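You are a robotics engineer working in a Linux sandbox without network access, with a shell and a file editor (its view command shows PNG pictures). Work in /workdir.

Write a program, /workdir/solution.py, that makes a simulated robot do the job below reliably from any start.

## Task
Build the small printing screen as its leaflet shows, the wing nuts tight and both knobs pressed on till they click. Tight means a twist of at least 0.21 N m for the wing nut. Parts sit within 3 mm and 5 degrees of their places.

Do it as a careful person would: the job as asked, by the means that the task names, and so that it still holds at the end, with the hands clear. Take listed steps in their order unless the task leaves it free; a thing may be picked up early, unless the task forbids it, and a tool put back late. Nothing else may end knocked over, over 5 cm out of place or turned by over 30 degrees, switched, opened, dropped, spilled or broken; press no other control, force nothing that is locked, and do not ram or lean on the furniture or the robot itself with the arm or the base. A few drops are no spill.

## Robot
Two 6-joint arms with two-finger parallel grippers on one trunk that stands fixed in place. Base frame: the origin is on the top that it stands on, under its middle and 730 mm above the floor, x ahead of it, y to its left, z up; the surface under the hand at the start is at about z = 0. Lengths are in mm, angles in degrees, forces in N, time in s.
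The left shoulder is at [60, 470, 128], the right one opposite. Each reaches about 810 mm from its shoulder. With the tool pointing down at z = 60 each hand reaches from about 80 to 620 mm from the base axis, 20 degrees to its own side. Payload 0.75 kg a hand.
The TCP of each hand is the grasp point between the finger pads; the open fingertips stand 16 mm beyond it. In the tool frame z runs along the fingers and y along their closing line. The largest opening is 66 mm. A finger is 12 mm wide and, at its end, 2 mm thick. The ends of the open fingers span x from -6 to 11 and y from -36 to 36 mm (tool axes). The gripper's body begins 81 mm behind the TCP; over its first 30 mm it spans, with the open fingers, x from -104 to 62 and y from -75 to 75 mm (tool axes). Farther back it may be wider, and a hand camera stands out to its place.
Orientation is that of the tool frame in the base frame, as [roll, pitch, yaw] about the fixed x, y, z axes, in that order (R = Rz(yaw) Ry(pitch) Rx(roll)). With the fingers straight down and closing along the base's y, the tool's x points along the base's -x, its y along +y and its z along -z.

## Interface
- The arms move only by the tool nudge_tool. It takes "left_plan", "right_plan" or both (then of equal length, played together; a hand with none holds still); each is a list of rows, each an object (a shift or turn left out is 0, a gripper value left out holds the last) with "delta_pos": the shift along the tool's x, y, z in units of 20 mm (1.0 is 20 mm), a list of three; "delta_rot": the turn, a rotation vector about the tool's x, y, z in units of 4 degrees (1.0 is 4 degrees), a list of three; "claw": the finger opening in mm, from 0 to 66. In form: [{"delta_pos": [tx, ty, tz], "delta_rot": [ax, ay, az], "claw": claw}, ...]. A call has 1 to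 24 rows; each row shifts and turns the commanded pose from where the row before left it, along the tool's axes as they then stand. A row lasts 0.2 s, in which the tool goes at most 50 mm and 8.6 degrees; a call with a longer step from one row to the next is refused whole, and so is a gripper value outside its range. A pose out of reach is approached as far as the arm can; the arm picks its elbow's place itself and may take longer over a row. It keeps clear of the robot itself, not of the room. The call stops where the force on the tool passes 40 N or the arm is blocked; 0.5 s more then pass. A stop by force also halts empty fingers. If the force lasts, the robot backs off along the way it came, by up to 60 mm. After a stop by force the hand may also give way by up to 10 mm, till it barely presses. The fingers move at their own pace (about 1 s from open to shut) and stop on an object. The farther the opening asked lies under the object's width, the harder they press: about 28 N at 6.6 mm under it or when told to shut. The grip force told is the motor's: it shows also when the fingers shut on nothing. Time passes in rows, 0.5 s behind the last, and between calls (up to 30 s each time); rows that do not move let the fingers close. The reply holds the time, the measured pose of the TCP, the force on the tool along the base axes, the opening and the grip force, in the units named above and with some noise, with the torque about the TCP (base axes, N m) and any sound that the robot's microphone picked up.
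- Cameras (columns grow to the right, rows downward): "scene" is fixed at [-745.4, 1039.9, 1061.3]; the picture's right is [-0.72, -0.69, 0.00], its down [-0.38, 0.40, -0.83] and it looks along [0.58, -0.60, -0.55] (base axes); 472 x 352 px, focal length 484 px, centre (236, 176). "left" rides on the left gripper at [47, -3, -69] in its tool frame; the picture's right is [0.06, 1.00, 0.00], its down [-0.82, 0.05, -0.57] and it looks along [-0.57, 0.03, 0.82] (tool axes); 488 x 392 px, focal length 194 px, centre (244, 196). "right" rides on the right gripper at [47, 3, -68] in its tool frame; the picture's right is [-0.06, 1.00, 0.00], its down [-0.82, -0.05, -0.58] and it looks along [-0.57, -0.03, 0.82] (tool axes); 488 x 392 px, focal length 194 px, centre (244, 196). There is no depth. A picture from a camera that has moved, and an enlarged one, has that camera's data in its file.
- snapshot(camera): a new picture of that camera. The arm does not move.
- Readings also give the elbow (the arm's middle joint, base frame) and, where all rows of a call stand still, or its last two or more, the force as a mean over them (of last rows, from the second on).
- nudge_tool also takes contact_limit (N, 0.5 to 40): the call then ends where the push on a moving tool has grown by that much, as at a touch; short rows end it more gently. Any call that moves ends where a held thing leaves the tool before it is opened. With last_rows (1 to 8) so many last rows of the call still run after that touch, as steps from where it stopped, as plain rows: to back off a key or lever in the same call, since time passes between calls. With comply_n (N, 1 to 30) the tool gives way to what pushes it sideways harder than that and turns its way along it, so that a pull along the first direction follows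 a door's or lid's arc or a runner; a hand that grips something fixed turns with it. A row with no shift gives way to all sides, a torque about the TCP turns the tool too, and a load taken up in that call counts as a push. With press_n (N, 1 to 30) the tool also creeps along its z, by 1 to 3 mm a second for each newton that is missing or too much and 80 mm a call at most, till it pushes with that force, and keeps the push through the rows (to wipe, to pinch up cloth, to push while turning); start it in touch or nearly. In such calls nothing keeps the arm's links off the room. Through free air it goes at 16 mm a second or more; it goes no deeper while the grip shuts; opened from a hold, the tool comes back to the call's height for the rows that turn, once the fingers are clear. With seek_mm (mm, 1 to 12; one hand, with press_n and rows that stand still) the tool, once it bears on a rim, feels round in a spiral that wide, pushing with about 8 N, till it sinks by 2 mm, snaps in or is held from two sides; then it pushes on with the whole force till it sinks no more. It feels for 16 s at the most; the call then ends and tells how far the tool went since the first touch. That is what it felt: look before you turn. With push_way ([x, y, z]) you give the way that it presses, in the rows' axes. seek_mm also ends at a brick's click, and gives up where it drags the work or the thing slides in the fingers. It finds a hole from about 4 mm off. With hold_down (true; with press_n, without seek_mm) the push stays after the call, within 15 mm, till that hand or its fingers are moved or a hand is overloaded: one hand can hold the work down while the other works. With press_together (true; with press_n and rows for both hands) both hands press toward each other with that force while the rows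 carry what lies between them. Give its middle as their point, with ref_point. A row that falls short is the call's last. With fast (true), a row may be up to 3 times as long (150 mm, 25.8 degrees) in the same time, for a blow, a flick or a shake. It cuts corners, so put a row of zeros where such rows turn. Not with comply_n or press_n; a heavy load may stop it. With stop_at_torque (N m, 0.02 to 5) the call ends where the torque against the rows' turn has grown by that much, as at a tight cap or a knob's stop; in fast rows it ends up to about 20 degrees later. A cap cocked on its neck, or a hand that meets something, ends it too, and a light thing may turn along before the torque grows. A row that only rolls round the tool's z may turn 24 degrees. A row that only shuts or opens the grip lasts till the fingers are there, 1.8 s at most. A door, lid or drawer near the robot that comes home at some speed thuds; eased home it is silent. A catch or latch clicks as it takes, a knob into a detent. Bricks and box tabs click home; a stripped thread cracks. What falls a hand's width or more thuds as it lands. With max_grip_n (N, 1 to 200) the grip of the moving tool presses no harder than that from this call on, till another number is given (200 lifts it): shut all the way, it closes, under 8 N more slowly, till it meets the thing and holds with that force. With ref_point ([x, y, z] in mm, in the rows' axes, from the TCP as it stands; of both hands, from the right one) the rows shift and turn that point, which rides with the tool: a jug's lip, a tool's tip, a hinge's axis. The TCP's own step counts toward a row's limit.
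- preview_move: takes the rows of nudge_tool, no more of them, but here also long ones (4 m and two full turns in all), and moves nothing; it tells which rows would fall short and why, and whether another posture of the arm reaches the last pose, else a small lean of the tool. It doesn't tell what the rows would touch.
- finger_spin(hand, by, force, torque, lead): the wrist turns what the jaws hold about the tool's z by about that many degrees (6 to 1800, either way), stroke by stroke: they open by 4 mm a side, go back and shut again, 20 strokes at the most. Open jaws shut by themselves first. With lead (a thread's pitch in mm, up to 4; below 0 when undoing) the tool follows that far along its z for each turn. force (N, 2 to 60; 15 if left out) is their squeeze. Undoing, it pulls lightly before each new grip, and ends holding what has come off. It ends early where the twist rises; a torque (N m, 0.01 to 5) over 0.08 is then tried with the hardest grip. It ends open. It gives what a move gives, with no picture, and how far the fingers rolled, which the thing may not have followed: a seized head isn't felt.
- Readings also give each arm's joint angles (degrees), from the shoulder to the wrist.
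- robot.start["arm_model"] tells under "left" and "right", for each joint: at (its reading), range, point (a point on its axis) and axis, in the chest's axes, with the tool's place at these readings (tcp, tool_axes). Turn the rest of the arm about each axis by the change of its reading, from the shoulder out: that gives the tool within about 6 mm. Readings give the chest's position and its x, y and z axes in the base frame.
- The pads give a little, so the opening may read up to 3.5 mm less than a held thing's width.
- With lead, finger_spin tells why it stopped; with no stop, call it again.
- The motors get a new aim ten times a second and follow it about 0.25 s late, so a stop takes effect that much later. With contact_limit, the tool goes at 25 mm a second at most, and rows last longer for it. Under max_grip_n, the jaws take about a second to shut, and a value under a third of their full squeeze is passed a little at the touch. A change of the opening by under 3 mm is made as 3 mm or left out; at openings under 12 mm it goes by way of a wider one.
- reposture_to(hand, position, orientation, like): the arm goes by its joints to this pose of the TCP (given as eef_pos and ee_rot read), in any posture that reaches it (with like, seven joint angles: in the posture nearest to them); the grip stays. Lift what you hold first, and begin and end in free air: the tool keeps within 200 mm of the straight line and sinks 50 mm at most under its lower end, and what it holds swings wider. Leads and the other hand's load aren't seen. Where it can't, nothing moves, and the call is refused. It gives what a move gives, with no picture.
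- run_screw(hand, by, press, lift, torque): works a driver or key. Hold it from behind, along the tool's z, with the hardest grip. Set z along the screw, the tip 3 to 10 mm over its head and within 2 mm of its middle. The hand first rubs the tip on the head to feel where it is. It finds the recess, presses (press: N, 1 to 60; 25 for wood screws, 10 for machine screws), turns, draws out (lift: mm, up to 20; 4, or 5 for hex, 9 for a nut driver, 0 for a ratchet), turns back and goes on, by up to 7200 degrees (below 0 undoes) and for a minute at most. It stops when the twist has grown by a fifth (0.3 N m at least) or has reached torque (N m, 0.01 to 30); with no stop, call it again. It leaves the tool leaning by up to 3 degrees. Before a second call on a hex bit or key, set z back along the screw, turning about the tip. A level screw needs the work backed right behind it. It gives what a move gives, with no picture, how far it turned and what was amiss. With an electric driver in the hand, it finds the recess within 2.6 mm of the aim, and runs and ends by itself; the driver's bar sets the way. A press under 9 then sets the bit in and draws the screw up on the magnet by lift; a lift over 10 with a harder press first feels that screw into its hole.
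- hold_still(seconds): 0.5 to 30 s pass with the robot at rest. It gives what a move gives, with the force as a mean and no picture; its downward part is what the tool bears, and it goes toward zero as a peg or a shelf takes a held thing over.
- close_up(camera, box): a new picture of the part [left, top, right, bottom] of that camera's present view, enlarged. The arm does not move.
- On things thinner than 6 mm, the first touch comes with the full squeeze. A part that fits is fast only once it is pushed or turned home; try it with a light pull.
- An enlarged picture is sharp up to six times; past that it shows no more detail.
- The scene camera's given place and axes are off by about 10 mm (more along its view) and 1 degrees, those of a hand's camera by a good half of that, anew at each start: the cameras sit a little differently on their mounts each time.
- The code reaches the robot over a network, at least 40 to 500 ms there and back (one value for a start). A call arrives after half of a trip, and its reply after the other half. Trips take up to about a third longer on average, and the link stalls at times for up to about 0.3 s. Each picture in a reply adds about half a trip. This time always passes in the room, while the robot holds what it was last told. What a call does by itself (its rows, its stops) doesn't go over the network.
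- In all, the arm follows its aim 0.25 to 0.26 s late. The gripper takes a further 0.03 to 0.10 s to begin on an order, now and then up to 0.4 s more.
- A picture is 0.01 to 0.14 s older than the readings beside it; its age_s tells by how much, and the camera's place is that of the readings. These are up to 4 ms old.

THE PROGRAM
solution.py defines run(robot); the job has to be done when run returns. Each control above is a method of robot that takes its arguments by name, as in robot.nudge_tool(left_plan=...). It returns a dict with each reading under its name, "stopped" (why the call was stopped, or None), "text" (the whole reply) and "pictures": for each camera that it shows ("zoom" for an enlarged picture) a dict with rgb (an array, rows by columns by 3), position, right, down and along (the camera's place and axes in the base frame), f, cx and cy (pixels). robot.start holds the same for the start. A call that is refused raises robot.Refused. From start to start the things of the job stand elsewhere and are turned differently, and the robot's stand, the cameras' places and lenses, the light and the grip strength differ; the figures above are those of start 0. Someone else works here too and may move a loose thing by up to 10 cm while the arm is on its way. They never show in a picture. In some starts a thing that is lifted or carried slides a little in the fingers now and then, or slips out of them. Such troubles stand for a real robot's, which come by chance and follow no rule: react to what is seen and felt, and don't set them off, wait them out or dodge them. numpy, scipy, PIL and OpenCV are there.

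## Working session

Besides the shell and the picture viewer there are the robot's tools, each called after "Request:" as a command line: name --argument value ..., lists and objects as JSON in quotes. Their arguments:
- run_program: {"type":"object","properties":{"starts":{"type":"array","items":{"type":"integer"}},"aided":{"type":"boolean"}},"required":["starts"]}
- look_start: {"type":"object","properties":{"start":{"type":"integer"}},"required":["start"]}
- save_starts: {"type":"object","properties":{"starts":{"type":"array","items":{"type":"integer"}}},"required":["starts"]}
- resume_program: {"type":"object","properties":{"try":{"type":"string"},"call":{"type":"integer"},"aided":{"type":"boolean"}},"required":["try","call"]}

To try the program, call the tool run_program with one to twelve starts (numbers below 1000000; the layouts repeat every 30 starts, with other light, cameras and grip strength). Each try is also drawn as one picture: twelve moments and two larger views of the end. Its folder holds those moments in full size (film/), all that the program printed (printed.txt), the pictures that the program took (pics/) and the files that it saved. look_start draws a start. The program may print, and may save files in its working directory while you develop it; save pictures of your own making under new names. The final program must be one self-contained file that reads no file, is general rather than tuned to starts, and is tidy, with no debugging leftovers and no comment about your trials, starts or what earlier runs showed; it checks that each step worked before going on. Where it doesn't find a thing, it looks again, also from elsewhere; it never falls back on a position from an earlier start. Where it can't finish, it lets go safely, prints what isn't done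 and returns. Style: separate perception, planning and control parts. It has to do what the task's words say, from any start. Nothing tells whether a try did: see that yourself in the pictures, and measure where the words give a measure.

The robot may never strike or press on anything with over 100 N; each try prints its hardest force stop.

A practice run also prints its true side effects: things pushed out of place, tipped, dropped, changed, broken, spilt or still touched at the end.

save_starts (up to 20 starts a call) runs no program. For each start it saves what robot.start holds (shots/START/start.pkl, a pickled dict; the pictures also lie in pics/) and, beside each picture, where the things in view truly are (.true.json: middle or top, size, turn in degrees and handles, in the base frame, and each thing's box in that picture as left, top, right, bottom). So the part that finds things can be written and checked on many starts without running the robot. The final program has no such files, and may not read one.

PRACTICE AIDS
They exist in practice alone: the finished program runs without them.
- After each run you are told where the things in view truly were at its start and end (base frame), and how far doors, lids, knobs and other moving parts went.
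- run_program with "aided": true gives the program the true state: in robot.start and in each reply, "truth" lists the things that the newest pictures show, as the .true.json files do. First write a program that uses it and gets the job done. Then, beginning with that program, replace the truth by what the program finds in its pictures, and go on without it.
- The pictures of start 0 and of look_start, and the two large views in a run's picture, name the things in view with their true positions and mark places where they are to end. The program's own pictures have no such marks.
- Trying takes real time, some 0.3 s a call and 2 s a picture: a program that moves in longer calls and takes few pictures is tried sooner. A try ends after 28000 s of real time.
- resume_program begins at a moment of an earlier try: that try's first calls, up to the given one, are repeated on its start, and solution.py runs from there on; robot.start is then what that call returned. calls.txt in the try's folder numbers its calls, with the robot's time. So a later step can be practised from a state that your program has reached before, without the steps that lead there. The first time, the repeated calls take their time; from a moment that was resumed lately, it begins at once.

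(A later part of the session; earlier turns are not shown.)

```bash
cd /workdir; cat src/a_geometry.py src/b_models.py src/b_parts.py
```

```text
"""Builds the small printing screen: bars, washers, wing nuts and knobs go on the stencil panel.

Parts of this file, in order: geometry, part models, perception, planning, control, the job.
Lengths are in mm, angles in degrees, poses are 4x4 matrices in the base frame.
"""
import copy
import functools
import itertools

import cv2
import numpy as np
from scipy.ndimage import gaussian_filter
from scipy.optimize import least_squares
from scipy.spatial import ConvexHull
from scipy.spatial.transform import Rotation

# ======================================================================================
# Geometry and arm kinematics
# ======================================================================================


def rot_x(a):
    c, s = np.cos(np.radians(a)), np.sin(np.radians(a))
    return np.array([[1, 0, 0], [0, c, -s], [0, s, c]])


def rot_y(a):
    c, s = np.cos(np.radians(a)), np.sin(np.radians(a))
    return np.array([[c, 0, s], [0, 1, 0], [-s, 0, c]])


def rot_z(a):
    c, s = np.cos(np.radians(a)), np.sin(np.radians(a))
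    return np.array([[c, -s, 0], [s, c, 0], [0, 0, 1]])


def rot_of(vector):
    return Rotation.from_rotvec(np.array(vector, float), degrees=True).as_matrix()


def vector_of(R):
    return Rotation.from_matrix(R).as_rotvec(degrees=True)


def pose(R=None, p=(0, 0, 0)):
    T = np.eye(4)
    if R is not None:
        T[:3, :3] = R
    T[:3, 3] = p
    return T


def shift(x=0.0, y=0.0, z=0.0):
    return pose(None, (x, y, z))


def flat_pose(x, y, yaw, z=0.0):
    return pose(rot_z(yaw), (x, y, z))


def twist(v):
    """The pose of a rotation vector and a shift."""
    return pose(rot_of(v[:3]), v[3:6])


def inverse(T):
    return pose(T[:3, :3].T, -T[:3, :3].T @ T[:3, 3])


def apply(T, X):
    return np.asarray(X, float) @ T[:3, :3].T + T[:3, 3]


def blend(A, B, t):
    R = A[:3, :3] @ rot_of(t * vector_of(A[:3, :3].T @ B[:3, :3]))
    return pose(R, A[:3, 3] + t * (B[:3, 3] - A[:3, 3]))


def pose_error(goal, T):
    """The shift and the turn (base axes) that lead from T to the goal."""
    return np.r_[goal[:3, 3] - T[:3, 3], vector_of(goal[:3, :3] @ T[:3, :3].T)]


def heading(v):
    return float(np.degrees(np.arctan2(v[1], v[0])))


def yaw_of(T):
    return heading(T[:3, 0])


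def levelled(T, z=None):
    return flat_pose(T[0, 3], T[1, 3], yaw_of(T), T[2, 3] if z is None else z)


def tilt_of(T):
    return float(np.degrees(np.arccos(np.clip(T[2, 2], -1, 1))))


def wrap(a, period=360.0):
    return (a + period / 2) % period - period / 2


def norm(v):
    return float(np.linalg.norm(v))


def unit(v):
    return v / (np.linalg.norm(v, axis=-1, keepdims=True) + 1e-12)


def tool_pose(p, yaw, lean=0.0):
    """Fingers down, camera looking toward `yaw`; a positive lean lowers the camera's side."""
    return pose(rot_z(yaw) @ rot_y(180.0 - lean), p)


SHOULDER = {"left": np.array([60.0, 470.0, 128.0]), "right": np.array([60.0, -470.0, 128.0])}
UPPER_ARM, ELBOW_OFFSET, FOREARM, HAND = 305.85, 11.227, 300.0, 199.8
JOINT_LOW = np.array([-170.0, -98.0, 24.0, -170.0, 7.0, -171.0])
JOINT_HIGH = np.array([170.0, 66.0, 170.0, 170.0, 122.0, 171.0])
JOINT_SIGN = {"left": np.array([-1, 1, 1, -1, 1, -1]), "right": np.ones(6)}


def chain(side, q):
    """The tool's pose, and a point and the axis of each joint."""
    base = rot_z(q[0])
    shoulder = SHOULDER[side]
    elbow = shoulder + base @ rot_y(q[1] + ELBOW_OFFSET)[:, 2] * UPPER_ARM
    fore = base @ rot_y(q[1] + q[2])
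    wrist = elbow + fore[:, 2] * FOREARM
    bent = fore @ rot_z(q[3]) @ rot_y(q[4])
    points = np.array([shoulder, shoulder, elbow, wrist, wrist, wrist])
    axes = np.array([base[:, 2], base[:, 1], base[:, 1], fore[:, 2], bent[:, 1], bent[:, 2]])
    return pose(bent @ rot_z(q[5]), wrist + bent[:, 2] * HAND), points, axes


def forward(side, q):
    return chain(side, q)[0]


def solve_joints(side, T):
    """The elbow-up joint angles for a tool pose, or None beyond the arm's length."""
    w = T[:3, 3] - T[:3, 2] * HAND - SHOULDER[side]
    cosine = (w @ w - UPPER_ARM ** 2 - FOREARM ** 2) / (2 * UPPER_ARM * FOREARM)
    if abs(cosine) > 1:
        return None
    bend = np.arccos(cosine)
    upper = np.arctan2(np.hypot(w[0], w[1]), w[2]) - np.arctan2(
        FOREARM * np.sin(bend), UPPER_ARM + FOREARM * cosine)
    q = [heading(w), np.degrees(upper) - ELBOW_OFFSET, np.degrees(bend) + ELBOW_OFFSET]
    M = (rot_z(q[0]) @ rot_y(q[1] + q[2])).T @ T[:3, :3]
    return np.array(q + [heading(M[:, 2]), tilt_of(M), heading((-M[2, 0], M[2, 1]))])


def within_limits(q, margin=0.0):
    return q is not None and bool(np.all(q > JOINT_LOW + margin) and np.all(q < JOINT_HIGH - margin))


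def jacobian(side, q):
    """Shift (mm) and turn (degrees) of the tool for each degree of each joint."""
    T, points, axes = chain(side, q)
    return np.vstack([np.radians(np.cross(axes, T[:3, 3] - points)).T, axes.T])


def gravity_load(side, q):
    """About the torque (N m) that the arm's weight puts on each joint."""
    T, points, axes = chain(side, q)
    masses = ((0.3 * points[1] + 0.7 * points[2], 0.8, 2), ((points[2] + points[3]) / 2, 0.85, 3),
              (points[3] + 85 * T[:3, 2], 0.8, 6))
    load = np.zeros(6)
    for centre, mass, joints in masses:
        arm = centre - points[:joints]
        load[:joints] += 9.81e-3 * mass * (arm[:, 0] * axes[:joints, 1] - arm[:, 1] * axes[:joints, 0])
    return load
# ======================================================================================
# Part models: convex pieces and drawn lines, to be matched with edges in the pictures
# ======================================================================================


class Solid:
    """A convex hull whose edges are rounded by adding a ball to it."""

    def __init__(self, points, rounding=0.0, crease=1.0, weight=1.0):
        points = np.asarray(points, float)
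        hull = ConvexHull(points)
        normals = hull.equations[:, :3]
        self.planes = np.unique(np.round(hull.equations, 5), axis=0) - [0, 0, 0, rounding]
        self.edges = []
        for face, neighbours in enumerate(hull.neighbors):
            for corner, other in enumerate(neighbours):
                flatness = normals[face] @ normals[other]
                if other > face and flatness < 0.99999:
                    a, b = points[np.delete(hull.simplices[face], corner)]
                    self.edges.append((a, b, normals[face], normals[other], rounding,
                                       weight, weight * crease * (flatness < 0.85)))

    def hides(self, eye, X, margin):
        """Which of the points lie behind or in this solid, grown by the margin."""
        at_eye = self.planes[:, :3] @ eye + self.planes[:, 3] - margin
        rate = (X - eye) @ self.planes[:, :3].T
        t = -at_eye / np.where(np.abs(rate) < 1e-9, 1e-9, rate)
        enter = np.where(rate < 0, t, 0).max(1)
        return enter < np.where(rate >= 0, t, 1).min(1)

    def faces_touched(self, X):
        depth = X @ self.planes[:, :3].T + self.planes[:, 3]
        return (depth.max(1) < 0.05) * (depth > -1.2).sum(1)


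class Line:
    """An outline on a face, such as a hole or a print."""

    planes = None

    def __init__(self, points, normal=(0, 0, 1), weight=1.0, closed=True):
        normal = unit(np.array(normal, float))
        ends = np.roll(points, -1, 0) if closed else points[1:]
        self.edges = [(a, b, normal, normal, 0.0, weight, weight) for a, b in zip(points, ends)]


def moved(piece, T):
    """A copy of a solid or a line at another pose."""
    other, R = copy.copy(piece), T[:3, :3]
    other.edges = [(apply(T, a), apply(T, b), R @ n1, R @ n2, *rest) for a, b, n1, n2, *rest in piece.edges]
    if piece.planes is not None:
        other.planes = piece.planes @ inverse(T)
    return other


class Model:
    def __init__(self, pieces):
        self.pieces = pieces
        self.solids = [(k, piece) for k, piece in enumerate(pieces) if piece.planes is not None]
        rows = []
        for k, piece in enumerate(pieces):
            for a, b, *rest in piece.edges:
                cuts = np.linspace(a, b, int(norm(b - a) / 6) + 2)
                rows += [(p, q, *rest, k) for p, q in zip(cuts, cuts[1:])]
        (self.a, self.b, self.n1, self.n2, self.rounding, self.outline_weight, self.crease_weight,
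         self.owner) = (np.array(column) for column in zip(*rows))

    def lowest(self, T):
        return float((apply(T, self.a)[:, 2] - self.rounding).min())

    def hides(self, eye, X, margin):
        hidden = np.zeros(len(X), bool)
        for _, solid in self.solids:
            hidden |= solid.hides(eye, X, margin)
        return hidden

    def edges_seen_from(self, eye):
        """Ends, weights and pieces of the outlines and creases that face the eye."""
        ray = eye - (self.a + self.b) / 2
        front1 = (self.n1 * ray).sum(1) + self.rounding > 0
        front2 = (self.n2 * ray).sum(1) + self.rounding > 0
        outline = front1 != front2
        slant = np.minimum((self.n1 * unit(ray)).sum(1), (self.n2 * unit(ray)).sum(1))
        weight = np.where(outline, self.outline_weight, self.crease_weight * (slant > 0.12))
        out = unit(self.n1 + self.n2)
        across = unit(np.cross(self.b - self.a, ray))
        across *= np.sign((across * out).sum(1, keepdims=True))
        bulge = np.where(outline[:, None], across, out) * self.rounding[:, None]
        keep = weight > 0
        return (self.a + bulge)[keep], (self.b + bulge)[keep], weight[keep], self.owner[keep]

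    def self_hidden(self, eye, X, owner):
        hidden = np.zeros(len(X), bool)
        for k, solid in self.solids:
            other = owner != k
            drawn = np.array([piece.planes is None for piece in self.pieces])[owner]
            hidden |= other & solid.hides(eye, X, -0.1)
            hidden |= other & ~drawn & (solid.faces_touched(X) == 1)
        return hidden


def circle(radius, z, x=0.0, y=0.0, sides=32):
    a = np.radians(np.arange(sides) * 360 / sides)
    return np.c_[x + radius * np.cos(a), y + radius * np.sin(a), np.full(sides, z)]


def turned(profile, x=0.0, y=0.0, sides=32, **style):
    """A body of revolution from (radius, height) pairs."""
    return Solid(np.vstack([circle(r, z, x, y, sides) for r, z in profile]), **style)


def box(half_x, half_y, low, high, rounding=0.0, x=0.0, y=0.0, **style):
    r = rounding
    corners = itertools.product((x + r - half_x, x + half_x - r), (y + r - half_y, y + half_y - r),
                                (low + r, high - r))
    return Solid(list(corners), rounding, **style)


def flat(points, z):
    return np.c_[np.array(points, float), np.full(len(points), z)]


def rectangle(half_x, half_y):
    return np.array([(half_x, half_y), (-half_x, half_y), (-half_x, -half_y), (half_x, -half_y)], float)


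STUDS = rectangle(116, 86)
PANEL_TOP, PRINT_TOP, STUD_TOP = 2.0, 1.2, 30.2
BAR_HEIGHT, PEG_HEIGHT, WASHER_HEIGHT = 20.0, 12.0, 2.5
LEAVES = [np.array(leaf) * (mirror, 1) for mirror in (1, -1) for leaf in (
    [(3.3, -42.2), (30.3, -37.1), (43.5, -17.7), (19.2, -21.5)],
    [(3.3, -19.2), (25.8, -14.3), (36.9, 5.1), (16.2, 1.2)],
    [(3.4, 3.5), (21.2, 8.4), (30.3, 27.9), (13.3, 24.2)],
    [(3.3, 26.2), (16.5, 31.2), (23.6, 50.7), (10.5, 47.0)])]
NUT_WING = [(5.1, 1.3), (10.8, 3), (16.5, 11.3), (16.3, 15), (15.4, 17.1), (13.7, 18), (10.5, 17.9), (9.3, 17.2), (5, 7.5)]
WING_TIPS = np.array([(16.5, 0, 13), (-16.5, 0, 13)])


def stud(x=0.0, y=0.0, base=0.0):
    """A stud, with heights counted from `base` above the table."""
    shank = turned([(3, PANEL_TOP - base), (3, STUD_TOP - 1.7 - base), (2, STUD_TOP - base)], x, y, 24, crease=0)
    return [shank, Line(circle(2, STUD_TOP - base, x, y, 24), weight=2)]


def peg(foot):
    return turned([(4, foot), (4, foot + PEG_HEIGHT - 1), (3, foot + PEG_HEIGHT)], sides=24, crease=0.3)


def panel_model():
    leaves = [Line(flat(leaf, PRINT_TOP)) for leaf in LEAVES]
    outlines = [Line(flat(rectangle(130, 100), PANEL_TOP), weight=0.4), Line(flat(rectangle(102, 72), PANEL_TOP - 0.1))]
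    return Model(outlines + leaves + [piece for x, y in STUDS for piece in stud(x, y)])


def bar_model(half, low, *extras):
    """A bar whose lapped ends keep the ten millimetres above `low`; the shoulders' edges hardly show."""
    body = box(half - 28.9, 14, 0, BAR_HEIGHT, 0.5, crease=0.4)
    body.edges = [edge for edge in body.edges if edge[0][1] == edge[1][1]]
    pieces = [body, *extras]
    for way in (1, -1):
        pieces += [box(14.45, 14, low, low + 10, 0.5, way * (half - 14.45), crease=0.4),
                   Line(circle(3.8, low + 10, way * (half - 14)), weight=3),
                   Line(circle(3.8, low, way * (half - 14)), (0, 0, -1), 3)]
    return Model(pieces)


def washer_model():
    return Model([turned([(11, 0), (11, WASHER_HEIGHT)], sides=48, crease=0.6), Line(circle(3.35, WASHER_HEIGHT))])


def nut_model():
    wings = [Solid([(mirror * x, y, z) for x, z in NUT_WING for y in (-1.3, 1.3)], crease=0.2) for mirror in (1, -1)]
    return Model([turned([(7, 0), (7, 8)], crease=0.5), Line(circle(3.1, 0), (0, 0, -1), 0.5),
                  Line(circle(3.1, 8), weight=0.5)] + wings)


def knob_model():
    return Model([turned([(8.9, 0), (8.9, 17.2)], crease=0), turned([(10.7, 19.5), (10.7, 26.7)], rounding=3.3, crease=0)])


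PANEL = panel_model()
FINGERTIP, PAD_MIDDLE = 15.5, 3.5
FINGER_OUTLINE = np.array([(12.95, 12.7, -8), (8.43, 1.56, 16.05), (8.61, -0.06, 15.46),
                           (-1.23, -0.15, 15.25), (-9.65, 2.23, -8)])
FINGER = Model([Solid([(8.5, 1.6, 16), (8.6, 0, 15.5), (-1.2, -0.1, 15.3), (-1.2, 1.6, 16),
                       (22.5, 36, -58), (22.5, 7, -58), (-28, 7.3, -58), (-28, 36, -58)]),
                Solid([(x, y, z) for x, z in ((20, -33), (29, -46), (33, -60), (33, -75), (-28, -75), (-28, -58))
                       for y in (7, 36)])])


def finger_outlines(gap):
    return Model([Line((FINGER_OUTLINE + (0, gap / 2, 0)) * (1, side, 1), (1, 0, -1), closed=False)
                  for side in (1, -1)])


def finger_blockers(tool, gap):
    return [(FINGER, tool @ np.diag([1.0, side, 1, 1]) @ shift(y=gap / 2), 0.7) for side in (1, -1)]
# ======================================================================================
# The kinds of parts, their places on the panel, and what is known about the table
# ======================================================================================


class Kind:
    """A kind of part.

    Its seats are poses on the panel. The pins that it goes on are given in a seat's frame, and `drop`
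    is the height over the seat at which it meets their tips. Besides upright it can rest in the given
    stances, and it rights itself when it is let go with a tilt of up to `topple`.
    """

    def __init__(self, name, model, size, seats, pins, drop, stances=(), topple=0):
        self.name, self.model, self.seats = name, model, seats
        self.pins, self.drop, self.topple = Model(pins), drop, topple
        self.size = np.array(size, float)
        self.middle = np.array([0, 0, size[2] / 2])
        self.corners = np.array(list(itertools.product((-0.5, 0.5), (-0.5, 0.5), (0, 1)))) * self.size
        self.stances = [self.resting(R) for R in (np.eye(3), *stances)]

    def resting(self, R):
        """The pose with this orientation that has its middle over the origin and touches the height 0."""
        return pose(R, (*-(R @ self.middle)[:2], -self.model.lowest(pose(R))))


FRAME_TOP = PANEL_TOP + BAR_HEIGHT
WASHER_TOP = FRAME_TOP + WASHER_HEIGHT
LONG_BAR = Kind("long bar", bar_model(130, 0), (260, 28, 20), [shift(0, y, PANEL_TOP) for y in (86, -86)],
                stud(116, 0, PANEL_TOP) + stud(-116, 0, PANEL_TOP), STUD_TOP - PANEL_TOP,
                [rot_x(90), rot_x(-90), rot_x(180)], 45)
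SHORT_BAR = Kind("short bar", bar_model(100, 10, peg(BAR_HEIGHT)), (200, 28, 32),
                 [flat_pose(x, 0, 90, PANEL_TOP) for x in (116, -116)],
                 stud(86, 0, PANEL_TOP) + stud(-86, 0, PANEL_TOP), STUD_TOP - PANEL_TOP - 10, [rot_x(90), rot_x(-90)], 45)
WASHER = Kind("washer", washer_model(), (22, 22, WASHER_HEIGHT), [shift(x, y, FRAME_TOP) for x, y in STUDS],
              stud(base=FRAME_TOP), STUD_TOP - FRAME_TOP, [rot_x(25), rot_x(50)], 45)
NUT = Kind("wing nut", nut_model(), (33, 14, 18), [shift(x, y, WASHER_TOP) for x, y in STUDS],
           stud(base=WASHER_TOP), STUD_TOP - WASHER_TOP,
           [rot_x(90), rot_x(119), rot_x(90) @ rot_z(23), rot_x(90) @ rot_z(-23), rot_x(180)], 27)
KNOB = Kind("knob", knob_model(), (28, 28, 30), [shift(x, 0, FRAME_TOP) for x in (116, -116)],
            [peg(0)], PEG_HEIGHT, [rot_x(77), rot_x(180)], 15)
BARS, SMALL_PARTS = (LONG_BAR, SHORT_BAR), (WASHER, NUT, KNOB)
LEAFLET_ORDER = BARS + SMALL_PARTS
BOARD_TOP, RAIL_TOP = 7.0, 17.0


def pin_places(kind):
    """Where the pins go through a part."""
    return np.array([(x * (kind.size[0] / 2 - 14), 0, 0) for x in ((1, -1) if kind in BARS else (0,))], float)


class Part:
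    """One part: loose, or on a seat of the panel, and there perhaps made fast."""

    def __init__(self, kind, T, seen=True):
        self.kind, self.pose, self.seen_closely = kind, T, seen
        self.seat, self.fast = None, False

    @property
    def middle(self):
        return apply(self.pose, self.kind.middle)

    @property
    def upright(self):
        return tilt_of(self.pose) < 20

    def blocks(self):
        """Upright boxes round the part: each the pose of its foot, half length, half width and top."""
        T, corners = self.pose, self.kind.corners
        foot = flat_pose(*self.middle[:2], yaw_of(T) if abs(T[2, 0]) < 0.9 else 0)
        boxes = []
        if self.kind is SHORT_BAR:
            corners = np.minimum(corners, (np.inf, np.inf, BAR_HEIGHT))
            tip = apply(T, (0, 0, BAR_HEIGHT + PEG_HEIGHT - 4))
            boxes.append((shift(*tip[:2]), 5, 5, tip[2] + 4))
        corners = apply(inverse(foot) @ T, corners)
        if not self.seen_closely:
            return [(foot, 17, 17, corners[:, 2].max())]
        low, high = corners.min(0), corners.max(0)
        return [(foot @ shift(*(low + high)[:2] / 2), *(high - low)[:2] / 2, high[2])] + boxes

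    def outline(self):
        """Points on the table round the part's edge."""
        foot, half_x, half_y, _ = self.blocks()[0]
        along = np.linspace(-half_x, half_x, int(half_x / 8) + 2)
        return apply(foot, [(x, y, 0) for x in along for y in (-half_y, half_y)])


def gap_to_blocks(X, blocks):
    """How far the points stay beside or above the boxes."""
    if not len(blocks) or not len(X):
        return np.inf
    feet, half_x, half_y, top = (np.array(column) for column in zip(*blocks))
    Y = (X[None, :, :2] - feet[:, None, :2, 3]) @ feet[:, :2, :2]
    beside = np.abs(Y) - np.c_[half_x, half_y][:, None]
    beside = np.linalg.norm(np.maximum(beside, 0), axis=2) + np.minimum(beside.max(2), 0)
    return float(np.maximum(beside, X[:, 2] - top[:, None]).min())


def panel_block(T):
    return T, 130, 100, PANEL_TOP


class Scene:
    """The panel, the parts, the washers' rest, and a map of the distance to all other things on the table.

    The hints are places worth a close look when a part is missing.
    """

    def __init__(self):
        self.panel, self.rest, self.elbow_room = None, None, None
        self.parts, self.hints = [], []

    def move_panel(self, T):
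        for part in self.mounted():
            part.pose = T @ inverse(self.panel) @ part.pose
        self.panel = T

    def seat_pose(self, kind, seat):
        return self.panel @ kind.seats[seat]

    def is_at_seat(self, part, seat):
        """Whether a part's pose is that of a seat; a wing nut or a knob that is not fast yet may stand higher."""
        pins = pin_places(part.kind)
        places = apply(inverse(self.seat_pose(part.kind, seat)) @ part.pose, pins)
        across = np.linalg.norm(np.abs(places[:, :2]) - np.abs(pins[:, :2]), axis=1).max()
        highest = part.kind.drop + 3 if part.kind in (NUT, KNOB) and not part.fast else 4
        return part.upright and across < 5 and -5 < places[:, 2].max() < highest

    def snap_to_seat(self, part):
        """Gives a mounted part its seat's pose; a wing nut keeps its turn and its height on the thread."""
        seat = self.seat_pose(part.kind, part.seat)
        height = np.clip(part.pose[2, 3] - seat[2, 3], 0, part.kind.drop) * (part.kind in (NUT, KNOB) and not part.fast)
        part.pose = flat_pose(*seat[:2, 3], yaw_of(part.pose), seat[2, 3] + height) if part.kind is NUT else shift(z=height) @ seat

    def adopt_seated(self):
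        """Counts the loose parts that were seen on an open seat as mounted."""
        for part in self.loose():
            for seat in self.open_seats(part.kind):
                if part.seen_closely and self.is_at_seat(part, seat):
                    part.seat, part.fast = seat, part.kind in (*BARS, WASHER)
                    self.snap_to_seat(part)

    def loose(self, kind=None):
        return [part for part in self.parts if part.seat is None and kind in (None, part.kind)]

    def mounted(self, kind=None):
        return [part for part in self.parts if part.seat is not None and kind in (None, part.kind)]

    def open_seats(self, kind):
        taken = [part.seat for part in self.mounted(kind)]
        return [seat for seat in range(len(kind.seats)) if seat not in taken]

    def unfinished_seats(self, kind):
        finished = [part.seat for part in self.mounted(kind) if part.fast]
        return [seat for seat in range(len(kind.seats)) if seat not in finished]

    def blocks(self, without=()):
        blocks = [(self.panel @ shift(x, y), 3, 3, STUD_TOP) for x, y in STUDS]
        blocks += [] if self.rest is None else [(self.rest @ shift(y=y), 75, 5.5, RAIL_TOP) for y in (31, -31)]
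        return blocks + [block for part in self.parts if part not in without for block in part.blocks()]

    def blockers(self, without=(), margin=0.5):
        return [(part.kind.model, part.pose, margin) for part in self.parts if part not in without and part.seen_closely]

    def before(self, part):
        """The things that may hide a part: the studs, and the parts that it does not rest on."""
        foot = part.kind.model.lowest(part.pose)
        below = [other for other in self.parts if other.blocks()[0][3] < foot + 4]
        return [(PANEL, self.panel, 0.3)] + self.blockers([part] + below)

    def assembly(self):
        """The model of the panel with its bars and washers, and those parts."""
        parts = [part for part in self.mounted() if part.kind in (*BARS, WASHER)]
        pieces = [moved(piece, part.kind.seats[part.seat]) for part in parts for piece in part.kind.model.pieces]
        return Model(PANEL.pieces + pieces), parts

    def floors_near(self, p):
        """The heights at which a small part near this point may rest."""
        floors = {self.floor_under(p + step) for step in flat([(0, 0), *rectangle(6, 6)], 0)}
        return sorted(floors | ({BOARD_TOP} if RAIL_TOP in floors else set()))

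    def floor_under(self, p, without=()):
        """The height of whatever lies under a point."""
        floors = [panel_block(self.panel)]
        floors += [part.blocks()[0] for part in self.parts if part.kind in BARS and part not in without]
        if self.rest is not None:
            floors.append((self.rest, 75, 55, RAIL_TOP))
        point = np.array([[p[0], p[1], -1e3]])
        return max([0.0] + [floor[3] for floor in floors if gap_to_blocks(point, [floor]) <= 0])
```

```bash
cd /workdir; cat src/c_edges.py src/d_calibration.py src/e_detect.py
```

```text
# ======================================================================================
# Perception: pictures, and fitting a model's pose to their edges
# ======================================================================================


def contrast(a, b):
    """How unlike two colours (in linear light) look."""
    return 260 * np.linalg.norm(a ** 0.22 - b ** 0.22, axis=-1)


class Picture:
    """A picture, its camera's pose, and the posed models that may hide things in it."""

    def __init__(self, data, camera, blockers=()):
        self.rgb = np.ascontiguousarray(data["rgb"][..., :3])
        self.f, self.centre = data["f"], np.array([data["cx"], data["cy"]], float)
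        self.size = np.array(self.rgb.shape[1::-1])
        self.camera, self.blockers = camera, list(blockers)
        self.light = cv2.GaussianBlur(((self.rgb.astype(np.float32) + 14) / 269) ** 2.4, (0, 0), 0.8)
        steps = contrast(self.light[2:], self.light[:-2])
        self.faint = 3.0 + 1.5 * float(np.percentile(steps, 40))

    def relative_to(self, frame):
        """The same picture with all poses given in another frame."""
        other, back = copy.copy(self), inverse(frame)
        other.camera = back @ self.camera
        other.blockers = [(model, back @ T, margin) for model, T, margin in self.blockers]
        return other

    def project(self, X):
        Y = apply(inverse(self.camera), X)
        return self.centre + self.f * Y[..., :2] / np.maximum(Y[..., 2:], 1e-3)

    def inside(self, uv, border=3.0):
        return np.all((uv > border) & (uv < self.size - border), axis=-1)

    def on_plane(self, uv, z):
        """Where the rays through these pixels meet the height z."""
        uv = np.asarray(uv, float)
        rays = np.concatenate([(uv - self.centre) / self.f, np.ones_like(uv[..., :1])], -1) @ self.camera[:3, :3].T
        return self.camera[:3, 3] + rays * (z - self.camera[2, 3]) / np.minimum(rays[..., 2:], -1e-3)

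    def hidden(self, X, extra=()):
        hidden = np.zeros(len(X), bool)
        for model, T, margin in self.blockers + list(extra):
            back = inverse(T)
            hidden |= model.hides(apply(back, self.camera[:3, 3]), apply(back, X), margin)
        return hidden

    def shows(self, X, border=3.0):
        return self.inside(self.project(X), border) & ~self.hidden(X)

    def colours(self, uv):
        grid = (uv - 0.5).astype(np.float32)
        return cv2.remap(self.light, grid[..., 0], grid[..., 1], cv2.INTER_LINEAR, borderMode=cv2.BORDER_REPLICATE)


def edge_samples(picture, model, T, blockers, limit=350):
    """Evenly spaced points (model frame) on the edges that the picture should show."""
    eye = apply(inverse(T), picture.camera[:3, 3])
    a, b, weight, owner = model.edges_seen_from(eye)
    ua, ub = picture.project(apply(T, a)), picture.project(apply(T, b))
    length = np.linalg.norm(ub - ua, axis=1) * (picture.inside(ua) | picture.inside(ub))
    ends = np.cumsum(np.minimum(length, 200))
    if not len(ends) or ends[-1] < 10:
        return np.zeros((0, 3)), np.zeros((0, 3)), np.zeros(0)
    step = max(2.0, ends[-1] / limit)
    places = np.arange(step / 2, ends[-1], step)
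    k = np.searchsorted(ends, places)
    X = b[k] + (a - b)[k] * ((ends[k] - places) / np.minimum(length[k], 200))[:, None]
    world = apply(T, X)
    keep = picture.inside(picture.project(world), 4) & ~model.self_hidden(eye, X, owner[k])
    keep &= ~picture.hidden(world, blockers)
    return X[keep], unit(b - a)[k][keep], weight[k][keep]


def match_edges(picture, world, along, reach):
    """For each point: the nearest strong edge across its line, the line's normal, the edge's clarity."""
    uv = picture.project(world)
    tangent = unit(picture.project(world + 0.05 * along) - uv)
    normal = np.c_[tangent[:, 1], -tangent[:, 0]]
    offsets = np.arange(-np.ceil(reach) - 2, np.ceil(reach) + 2.1, 0.5)
    line = uv[:, None] + normal[:, None] * offsets[None, :, None]
    profile = sum(picture.colours(line + tangent[:, None] * s) for s in (-1.5, 0, 1.5)) / 3
    slope = np.linalg.norm(profile[:, 4:] - profile[:, :-4], axis=2)
    left, middle, right = slope[:, :-2], slope[:, 1:-1], slope[:, 2:]
    offsets, strength = offsets[3:-3], contrast(profile[:, 5:-1], profile[:, 1:-5])
    merit = np.sqrt(strength) * np.exp(-0.7 * (offsets / reach) ** 2) * ((middle >= left) & (middle > right))
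    rows, k = np.arange(len(uv)), merit.argmax(1)
    a, b, c = left[rows, k], middle[rows, k], right[rows, k]
    offset = offsets[k] + 0.25 * np.clip((c - a) / np.maximum(2 * b - a - c, 1e-9), -1, 1)
    clarity = np.clip(strength[rows, k] / picture.faint - 1, 0, 1) * (merit[rows, k] > 0)
    return uv + normal * offset[:, None], normal, clarity


class Fit:
    """A fitted pose, the share of its edges that were found, and how well the edges fix it."""

    def __init__(self, T, quality=0.0, count=0, information=None):
        self.pose, self.quality, self.count, self.information = T, quality, count, information


def fit_model(pictures, model, start, spread, search, prior=None, blockers=()):
    """Moves the model from `start` till its edges lie on those of the pictures.

    The spread says how far the pose may lie from the prior: turns about and shifts along the
    base axes at the model's origin. The search lists how far (mm) to look for edges in each round.
    """
    prior = start if prior is None else prior
    stiffness = 1 / np.array(spread, float) ** 2
    fit = Fit(start)
    for distance in search:
        T, matches = fit.pose, []
        for picture in pictures:
            X, along, weight = edge_samples(picture, model, T, blockers)
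            if len(X) > 5:
                depth = np.median(apply(inverse(picture.camera) @ T, X)[:, 2])
                scale = picture.f / depth
                reach = float(np.clip(distance * scale, 2.0, 60.0))
                found = match_edges(picture, apply(T, X), along @ T[:3, :3].T, reach)
                matches.append((picture, X, weight, reach, 0.25 + 0.08 * scale, *found))
        if not matches:
            return Fit(T)
        for _ in range(3):
            H, g, found, total = np.zeros((6, 6)), np.zeros(6), 0.0, 0.0
            for picture, X, weight, reach, noise, edge, normal, clarity in matches:
                world = apply(T, X)
                Y = apply(inverse(picture.camera), world)
                miss = ((edge - picture.project(world)) * normal).sum(1)
                pull = np.c_[normal, -(normal * Y[:, :2]).sum(1) / Y[:, 2]] * (picture.f / Y[:, 2:])
                pull = pull @ picture.camera[:3, :3].T
                J = np.c_[np.radians(np.cross(world - T[:3, 3], pull)), pull]
                w = weight * clarity / (1 + (miss / max(reach / 3, noise)) ** 2) ** 2
                w *= min(1.0, 40 / weight.sum()) / max(noise, reach / 10) ** 2
                H += J.T @ (J * w[:, None])
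                g += J.T @ (w * miss)
                found += (weight * clarity * np.exp(-(miss / (2.5 * noise)) ** 2)).sum()
                total += weight.sum()
            back = pose_error(prior, T)[[3, 4, 5, 0, 1, 2]]
            step = np.linalg.solve(H + np.diag(stiffness), g + stiffness * back)
            T = pose(rot_of(step[:3]) @ T[:3, :3], T[:3, 3] + step[3:])
        fit = Fit(T, found / total, sum(len(match[1]) for match in matches), H)
    return fit


def best_fit(pictures, model, starts, spread, search, blockers=()):
    """Tries all starts roughly and goes on with the few best."""
    def merit(fit):
        return fit.quality * min(1.0, fit.count / 60)
    rough = [(fit_model(pictures, model, T, spread, search[:-2], T, blockers), T) for T in starts]
    rough = sorted(rough, key=lambda tried: -merit(tried[0]))[:3]
    return max((fit_model(pictures, model, fit.pose, spread, search[-3:], T, blockers) for fit, T in rough), key=merit)


def camera_pose(data):
    U, _, V = np.linalg.svd(np.c_[data["right"], data["down"], data["along"]])
    return pose(U @ V, data["position"])
# ======================================================================================
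# Perception: where the hands and their cameras truly are
# ======================================================================================


def skew(v):
    return np.array([[0, -v[2], v[1]], [v[2], 0, -v[0]], [-v[1], v[0], 0]])


def carried(lever):
    """Turns a (turn, shift) at one point into that at a point `lever` away from it."""
    return np.block([[np.eye(3), np.zeros((3, 3))], [-np.radians(skew(lever)), np.eye(3)]])


class Calibration:
    """One arm's errors: joint offsets, sag under load, a tilted base and a shifted camera."""

    SPREAD = np.r_[[2.5] * 6, 0.01, 0.06, 0.1, 0.3, 0.25, 0.01, 0.4, 0.4, 0.01, 0.7, 0.7, 0.7,
                   0.3, 0.3, 0.3, 0.3, 0.3, 0.3]

    def __init__(self, side, read_tool, given_camera):
        self.side = side
        self.given_mount = inverse(read_tool) @ given_camera
        self.seen_mount = self.given_mount
        self.errors = np.zeros(len(self.SPREAD))

    def base(self):
        centre = shift(*SHOULDER[self.side])
        return centre @ twist(self.errors[12:18]) @ inverse(centre)

    def mount(self):
        return twist(self.errors[18:]) @ self.seen_mount

    def joint_error(self, q):
        return self.errors[:6] + self.errors[6:12] * gravity_load(self.side, q)

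    def tool(self, q):
        """The true tool pose at these joint readings."""
        return self.base() @ forward(self.side, q + self.joint_error(q))

    def joints(self, tool):
        """The joint readings at which the tool truly has this pose, or None."""
        q = solve_joints(self.side, inverse(self.base()) @ tool)
        return None if q is None else q - self.joint_error(q - self.errors[:6])

    def joints_of_picture(self, data):
        return solve_joints(self.side, camera_pose(data) @ inverse(self.given_mount))

    def sensitivity(self, q):
        """The tool's (turn, shift) for a unit of each error."""
        tool = self.tool(q)
        J = jacobian(self.side, q + self.joint_error(q))[[3, 4, 5, 0, 1, 2]]
        return np.hstack([J, J * gravity_load(self.side, q), carried(tool[:3, 3] - SHOULDER[self.side]),
                          np.kron(np.eye(2), tool[:3, :3])])

    def fit_mount(self, data, gap):
        """Finds the camera's place from the fingertips in its picture; tells how well they matched."""
        picture, model = Picture(data, self.given_mount), finger_outlines(gap)
        X, along, _ = edge_samples(picture, model, np.eye(4), (), limit=80)
        out = unit(np.cross(X - self.given_mount[:3, 3], along)) * np.sign(X[:, 1:2])
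        shifts = np.array(list(itertools.product(range(-20, 21, 2), range(-20, 21, 2), range(-15, 16, 3))), float)
        beside, within = (picture.colours(picture.project(X + way * 1.5 * out + shifts[:, None])).sum(2) for way in (1, -1))
        darker = np.clip(np.log(beside / within), -0.7, 0.7).mean(1)
        fits = [fit_model([picture], model, shift(*shifts[k]), (0.5, 0.5, 0.5, 8, 8, 8), (2, 1.5, 1, 0.5, 0.3), np.eye(4))
                for k in np.argsort(-darker)[:4]]
        best = max(fits, key=lambda fit: fit.quality)
        if best.quality > 0.75:
            self.seen_mount = inverse(best.pose) @ self.given_mount
        return best.quality


class Sighting:
    """The panel as one camera saw it at known joint readings."""

    def __init__(self, calibration, q, camera, fit):
        self.calibration, self.q = calibration, q
        self.in_camera = inverse(camera) @ fit.pose
        move = carried(calibration.tool(q)[:3, 3] - fit.pose[:3, 3])
        scatter = move @ np.linalg.inv(fit.information + 1e-4 * np.eye(6)) @ move.T
        scatter += np.diag([0.15, 0.15, 0.15, 0.35, 0.35, 0.35]) ** 2
        self.whiten = np.linalg.inv(np.linalg.cholesky(scatter))

    def panel(self):
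        return self.calibration.tool(self.q) @ self.calibration.mount() @ self.in_camera


def calibrate(calibrations, sightings):
    """Fits the arms' errors so that all sightings show one panel flat on the table.

    Returns the panel's pose and how far (in standard deviations) each sighting disagrees.
    """
    size = len(Calibration.SPREAD)
    first = sightings[-1].panel()
    place = np.array([first[0, 3], first[1, 3], yaw_of(first)])
    stiffness = np.r_[np.tile(Calibration.SPREAD ** -2, len(calibrations)), np.zeros(3)]
    for turn in range(10):
        panel = flat_pose(*place)
        H = np.diag(stiffness)
        g = -stiffness * np.concatenate([c.errors for c in calibrations] + [place])
        misses = []
        for sighting in sightings:
            calibration, seen = sighting.calibration, sighting.panel()
            move = carried(calibration.tool(sighting.q)[:3, 3] - seen[:3, 3])
            miss = sighting.whiten @ move @ pose_error(panel, seen)[[3, 4, 5, 0, 1, 2]]
            J = np.zeros((6, len(g)))
            k = calibrations.index(calibration) * size
            J[:, k:k + size] = calibration.sensitivity(sighting.q)
            J[:, -3:] = -move[:, [3, 4, 2]]
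            J = sighting.whiten @ J
            misses.append(norm(miss) / np.sqrt(6))
            weight = 1 / (1 + (misses[-1] / (2.5 if turn > 2 else 30)) ** 2)
            H += weight * J.T @ J
            g += weight * J.T @ miss
        step = np.linalg.solve(H, g)
        for k, calibration in enumerate(calibrations):
            calibration.errors = calibration.errors + step[k * size:(k + 1) * size]
        place = place + step[-3:]
    return flat_pose(*place), np.array(misses)
# ======================================================================================
# Perception: finding the parts
# ======================================================================================

STENCIL = Model([Line(flat(rectangle(102, 72), PANEL_TOP))])


def mask_picture(picture, mask):
    """A picture that shows only this mask."""
    data = {"rgb": np.dstack([mask.astype(np.uint8) * 200] * 3), "f": picture.f,
            "cx": picture.centre[0], "cy": picture.centre[1]}
    return Picture(data, picture.camera, picture.blockers)


def stencil_mask(picture):
    """The largest blue patch, with its holes filled."""
    r, g, b = np.moveaxis(cv2.GaussianBlur(picture.rgb, (0, 0), 1).astype(float), 2, 0)
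    blue = ((b - r) / (b + r + 10) > 0.23) & (b > 0.95 * g) & (b > 50)
    outlines, _ = cv2.findContours(blue.astype(np.uint8), cv2.RETR_EXTERNAL, cv2.CHAIN_APPROX_NONE)
    mask = np.zeros(blue.shape, np.uint8)
    if outlines:
        cv2.drawContours(mask, [max(outlines, key=cv2.contourArea)], -1, 1, -1)
    return mask


def pixels_of(mask):
    return np.argwhere(mask)[:, ::-1] + 0.5


def footprint(picture, mask, z):
    """Middle, length, width and heading of the smallest rectangle round a mask laid at height z."""
    X = picture.on_plane(pixels_of(mask), z)[:, :2].astype(np.float32)
    middle, (a, b), angle = cv2.minAreaRect(X)
    return np.array(middle), max(a, b), min(a, b), angle + 90 * (b > a)


def find_panel(picture, guess=None, model=PANEL):
    """The panel's pose from its blue stencil and the print on it, or None.

    Bars on the panel hide the stencil's near edges, so then poses nearer to the camera are tried as well.
    """
    mask, bare = stencil_mask(picture), model is PANEL
    if mask.sum() < 400:
        return None
    middle, _, _, angle = footprint(picture, mask, PANEL_TOP)
    spread = (4, 4, 4, 30, 30, 20) if bare else (1, 1, 4, 30, 30, 2)
    starts = [flat_pose(*middle, angle), flat_pose(*middle, angle + 90)] + ([] if guess is None else [guess])
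    rough = [fit_model([mask_picture(picture, mask)], STENCIL, T, spread, (40, 25, 12, 6, 3)) for T in starts]
    rough = max(rough, key=lambda fit: fit.quality * fit.count).pose
    toward = unit(picture.camera[:2, 3] - middle)
    starts = [rough] + [shift(*step * toward) @ levelled(rough, 0) for step in (() if bare else (6, 13))]
    starts = [T @ pose(rot_z(turn)) for T in starts for turn in (0, 180)]
    best = best_fit([picture], model, starts, spread, (5, 3, 2, 1, 1) if bare else (9, 6, 4, 3, 2, 1, 1))
    return best if best.quality > (0.6 if bare else 0.5) and best.count > 100 else None
```

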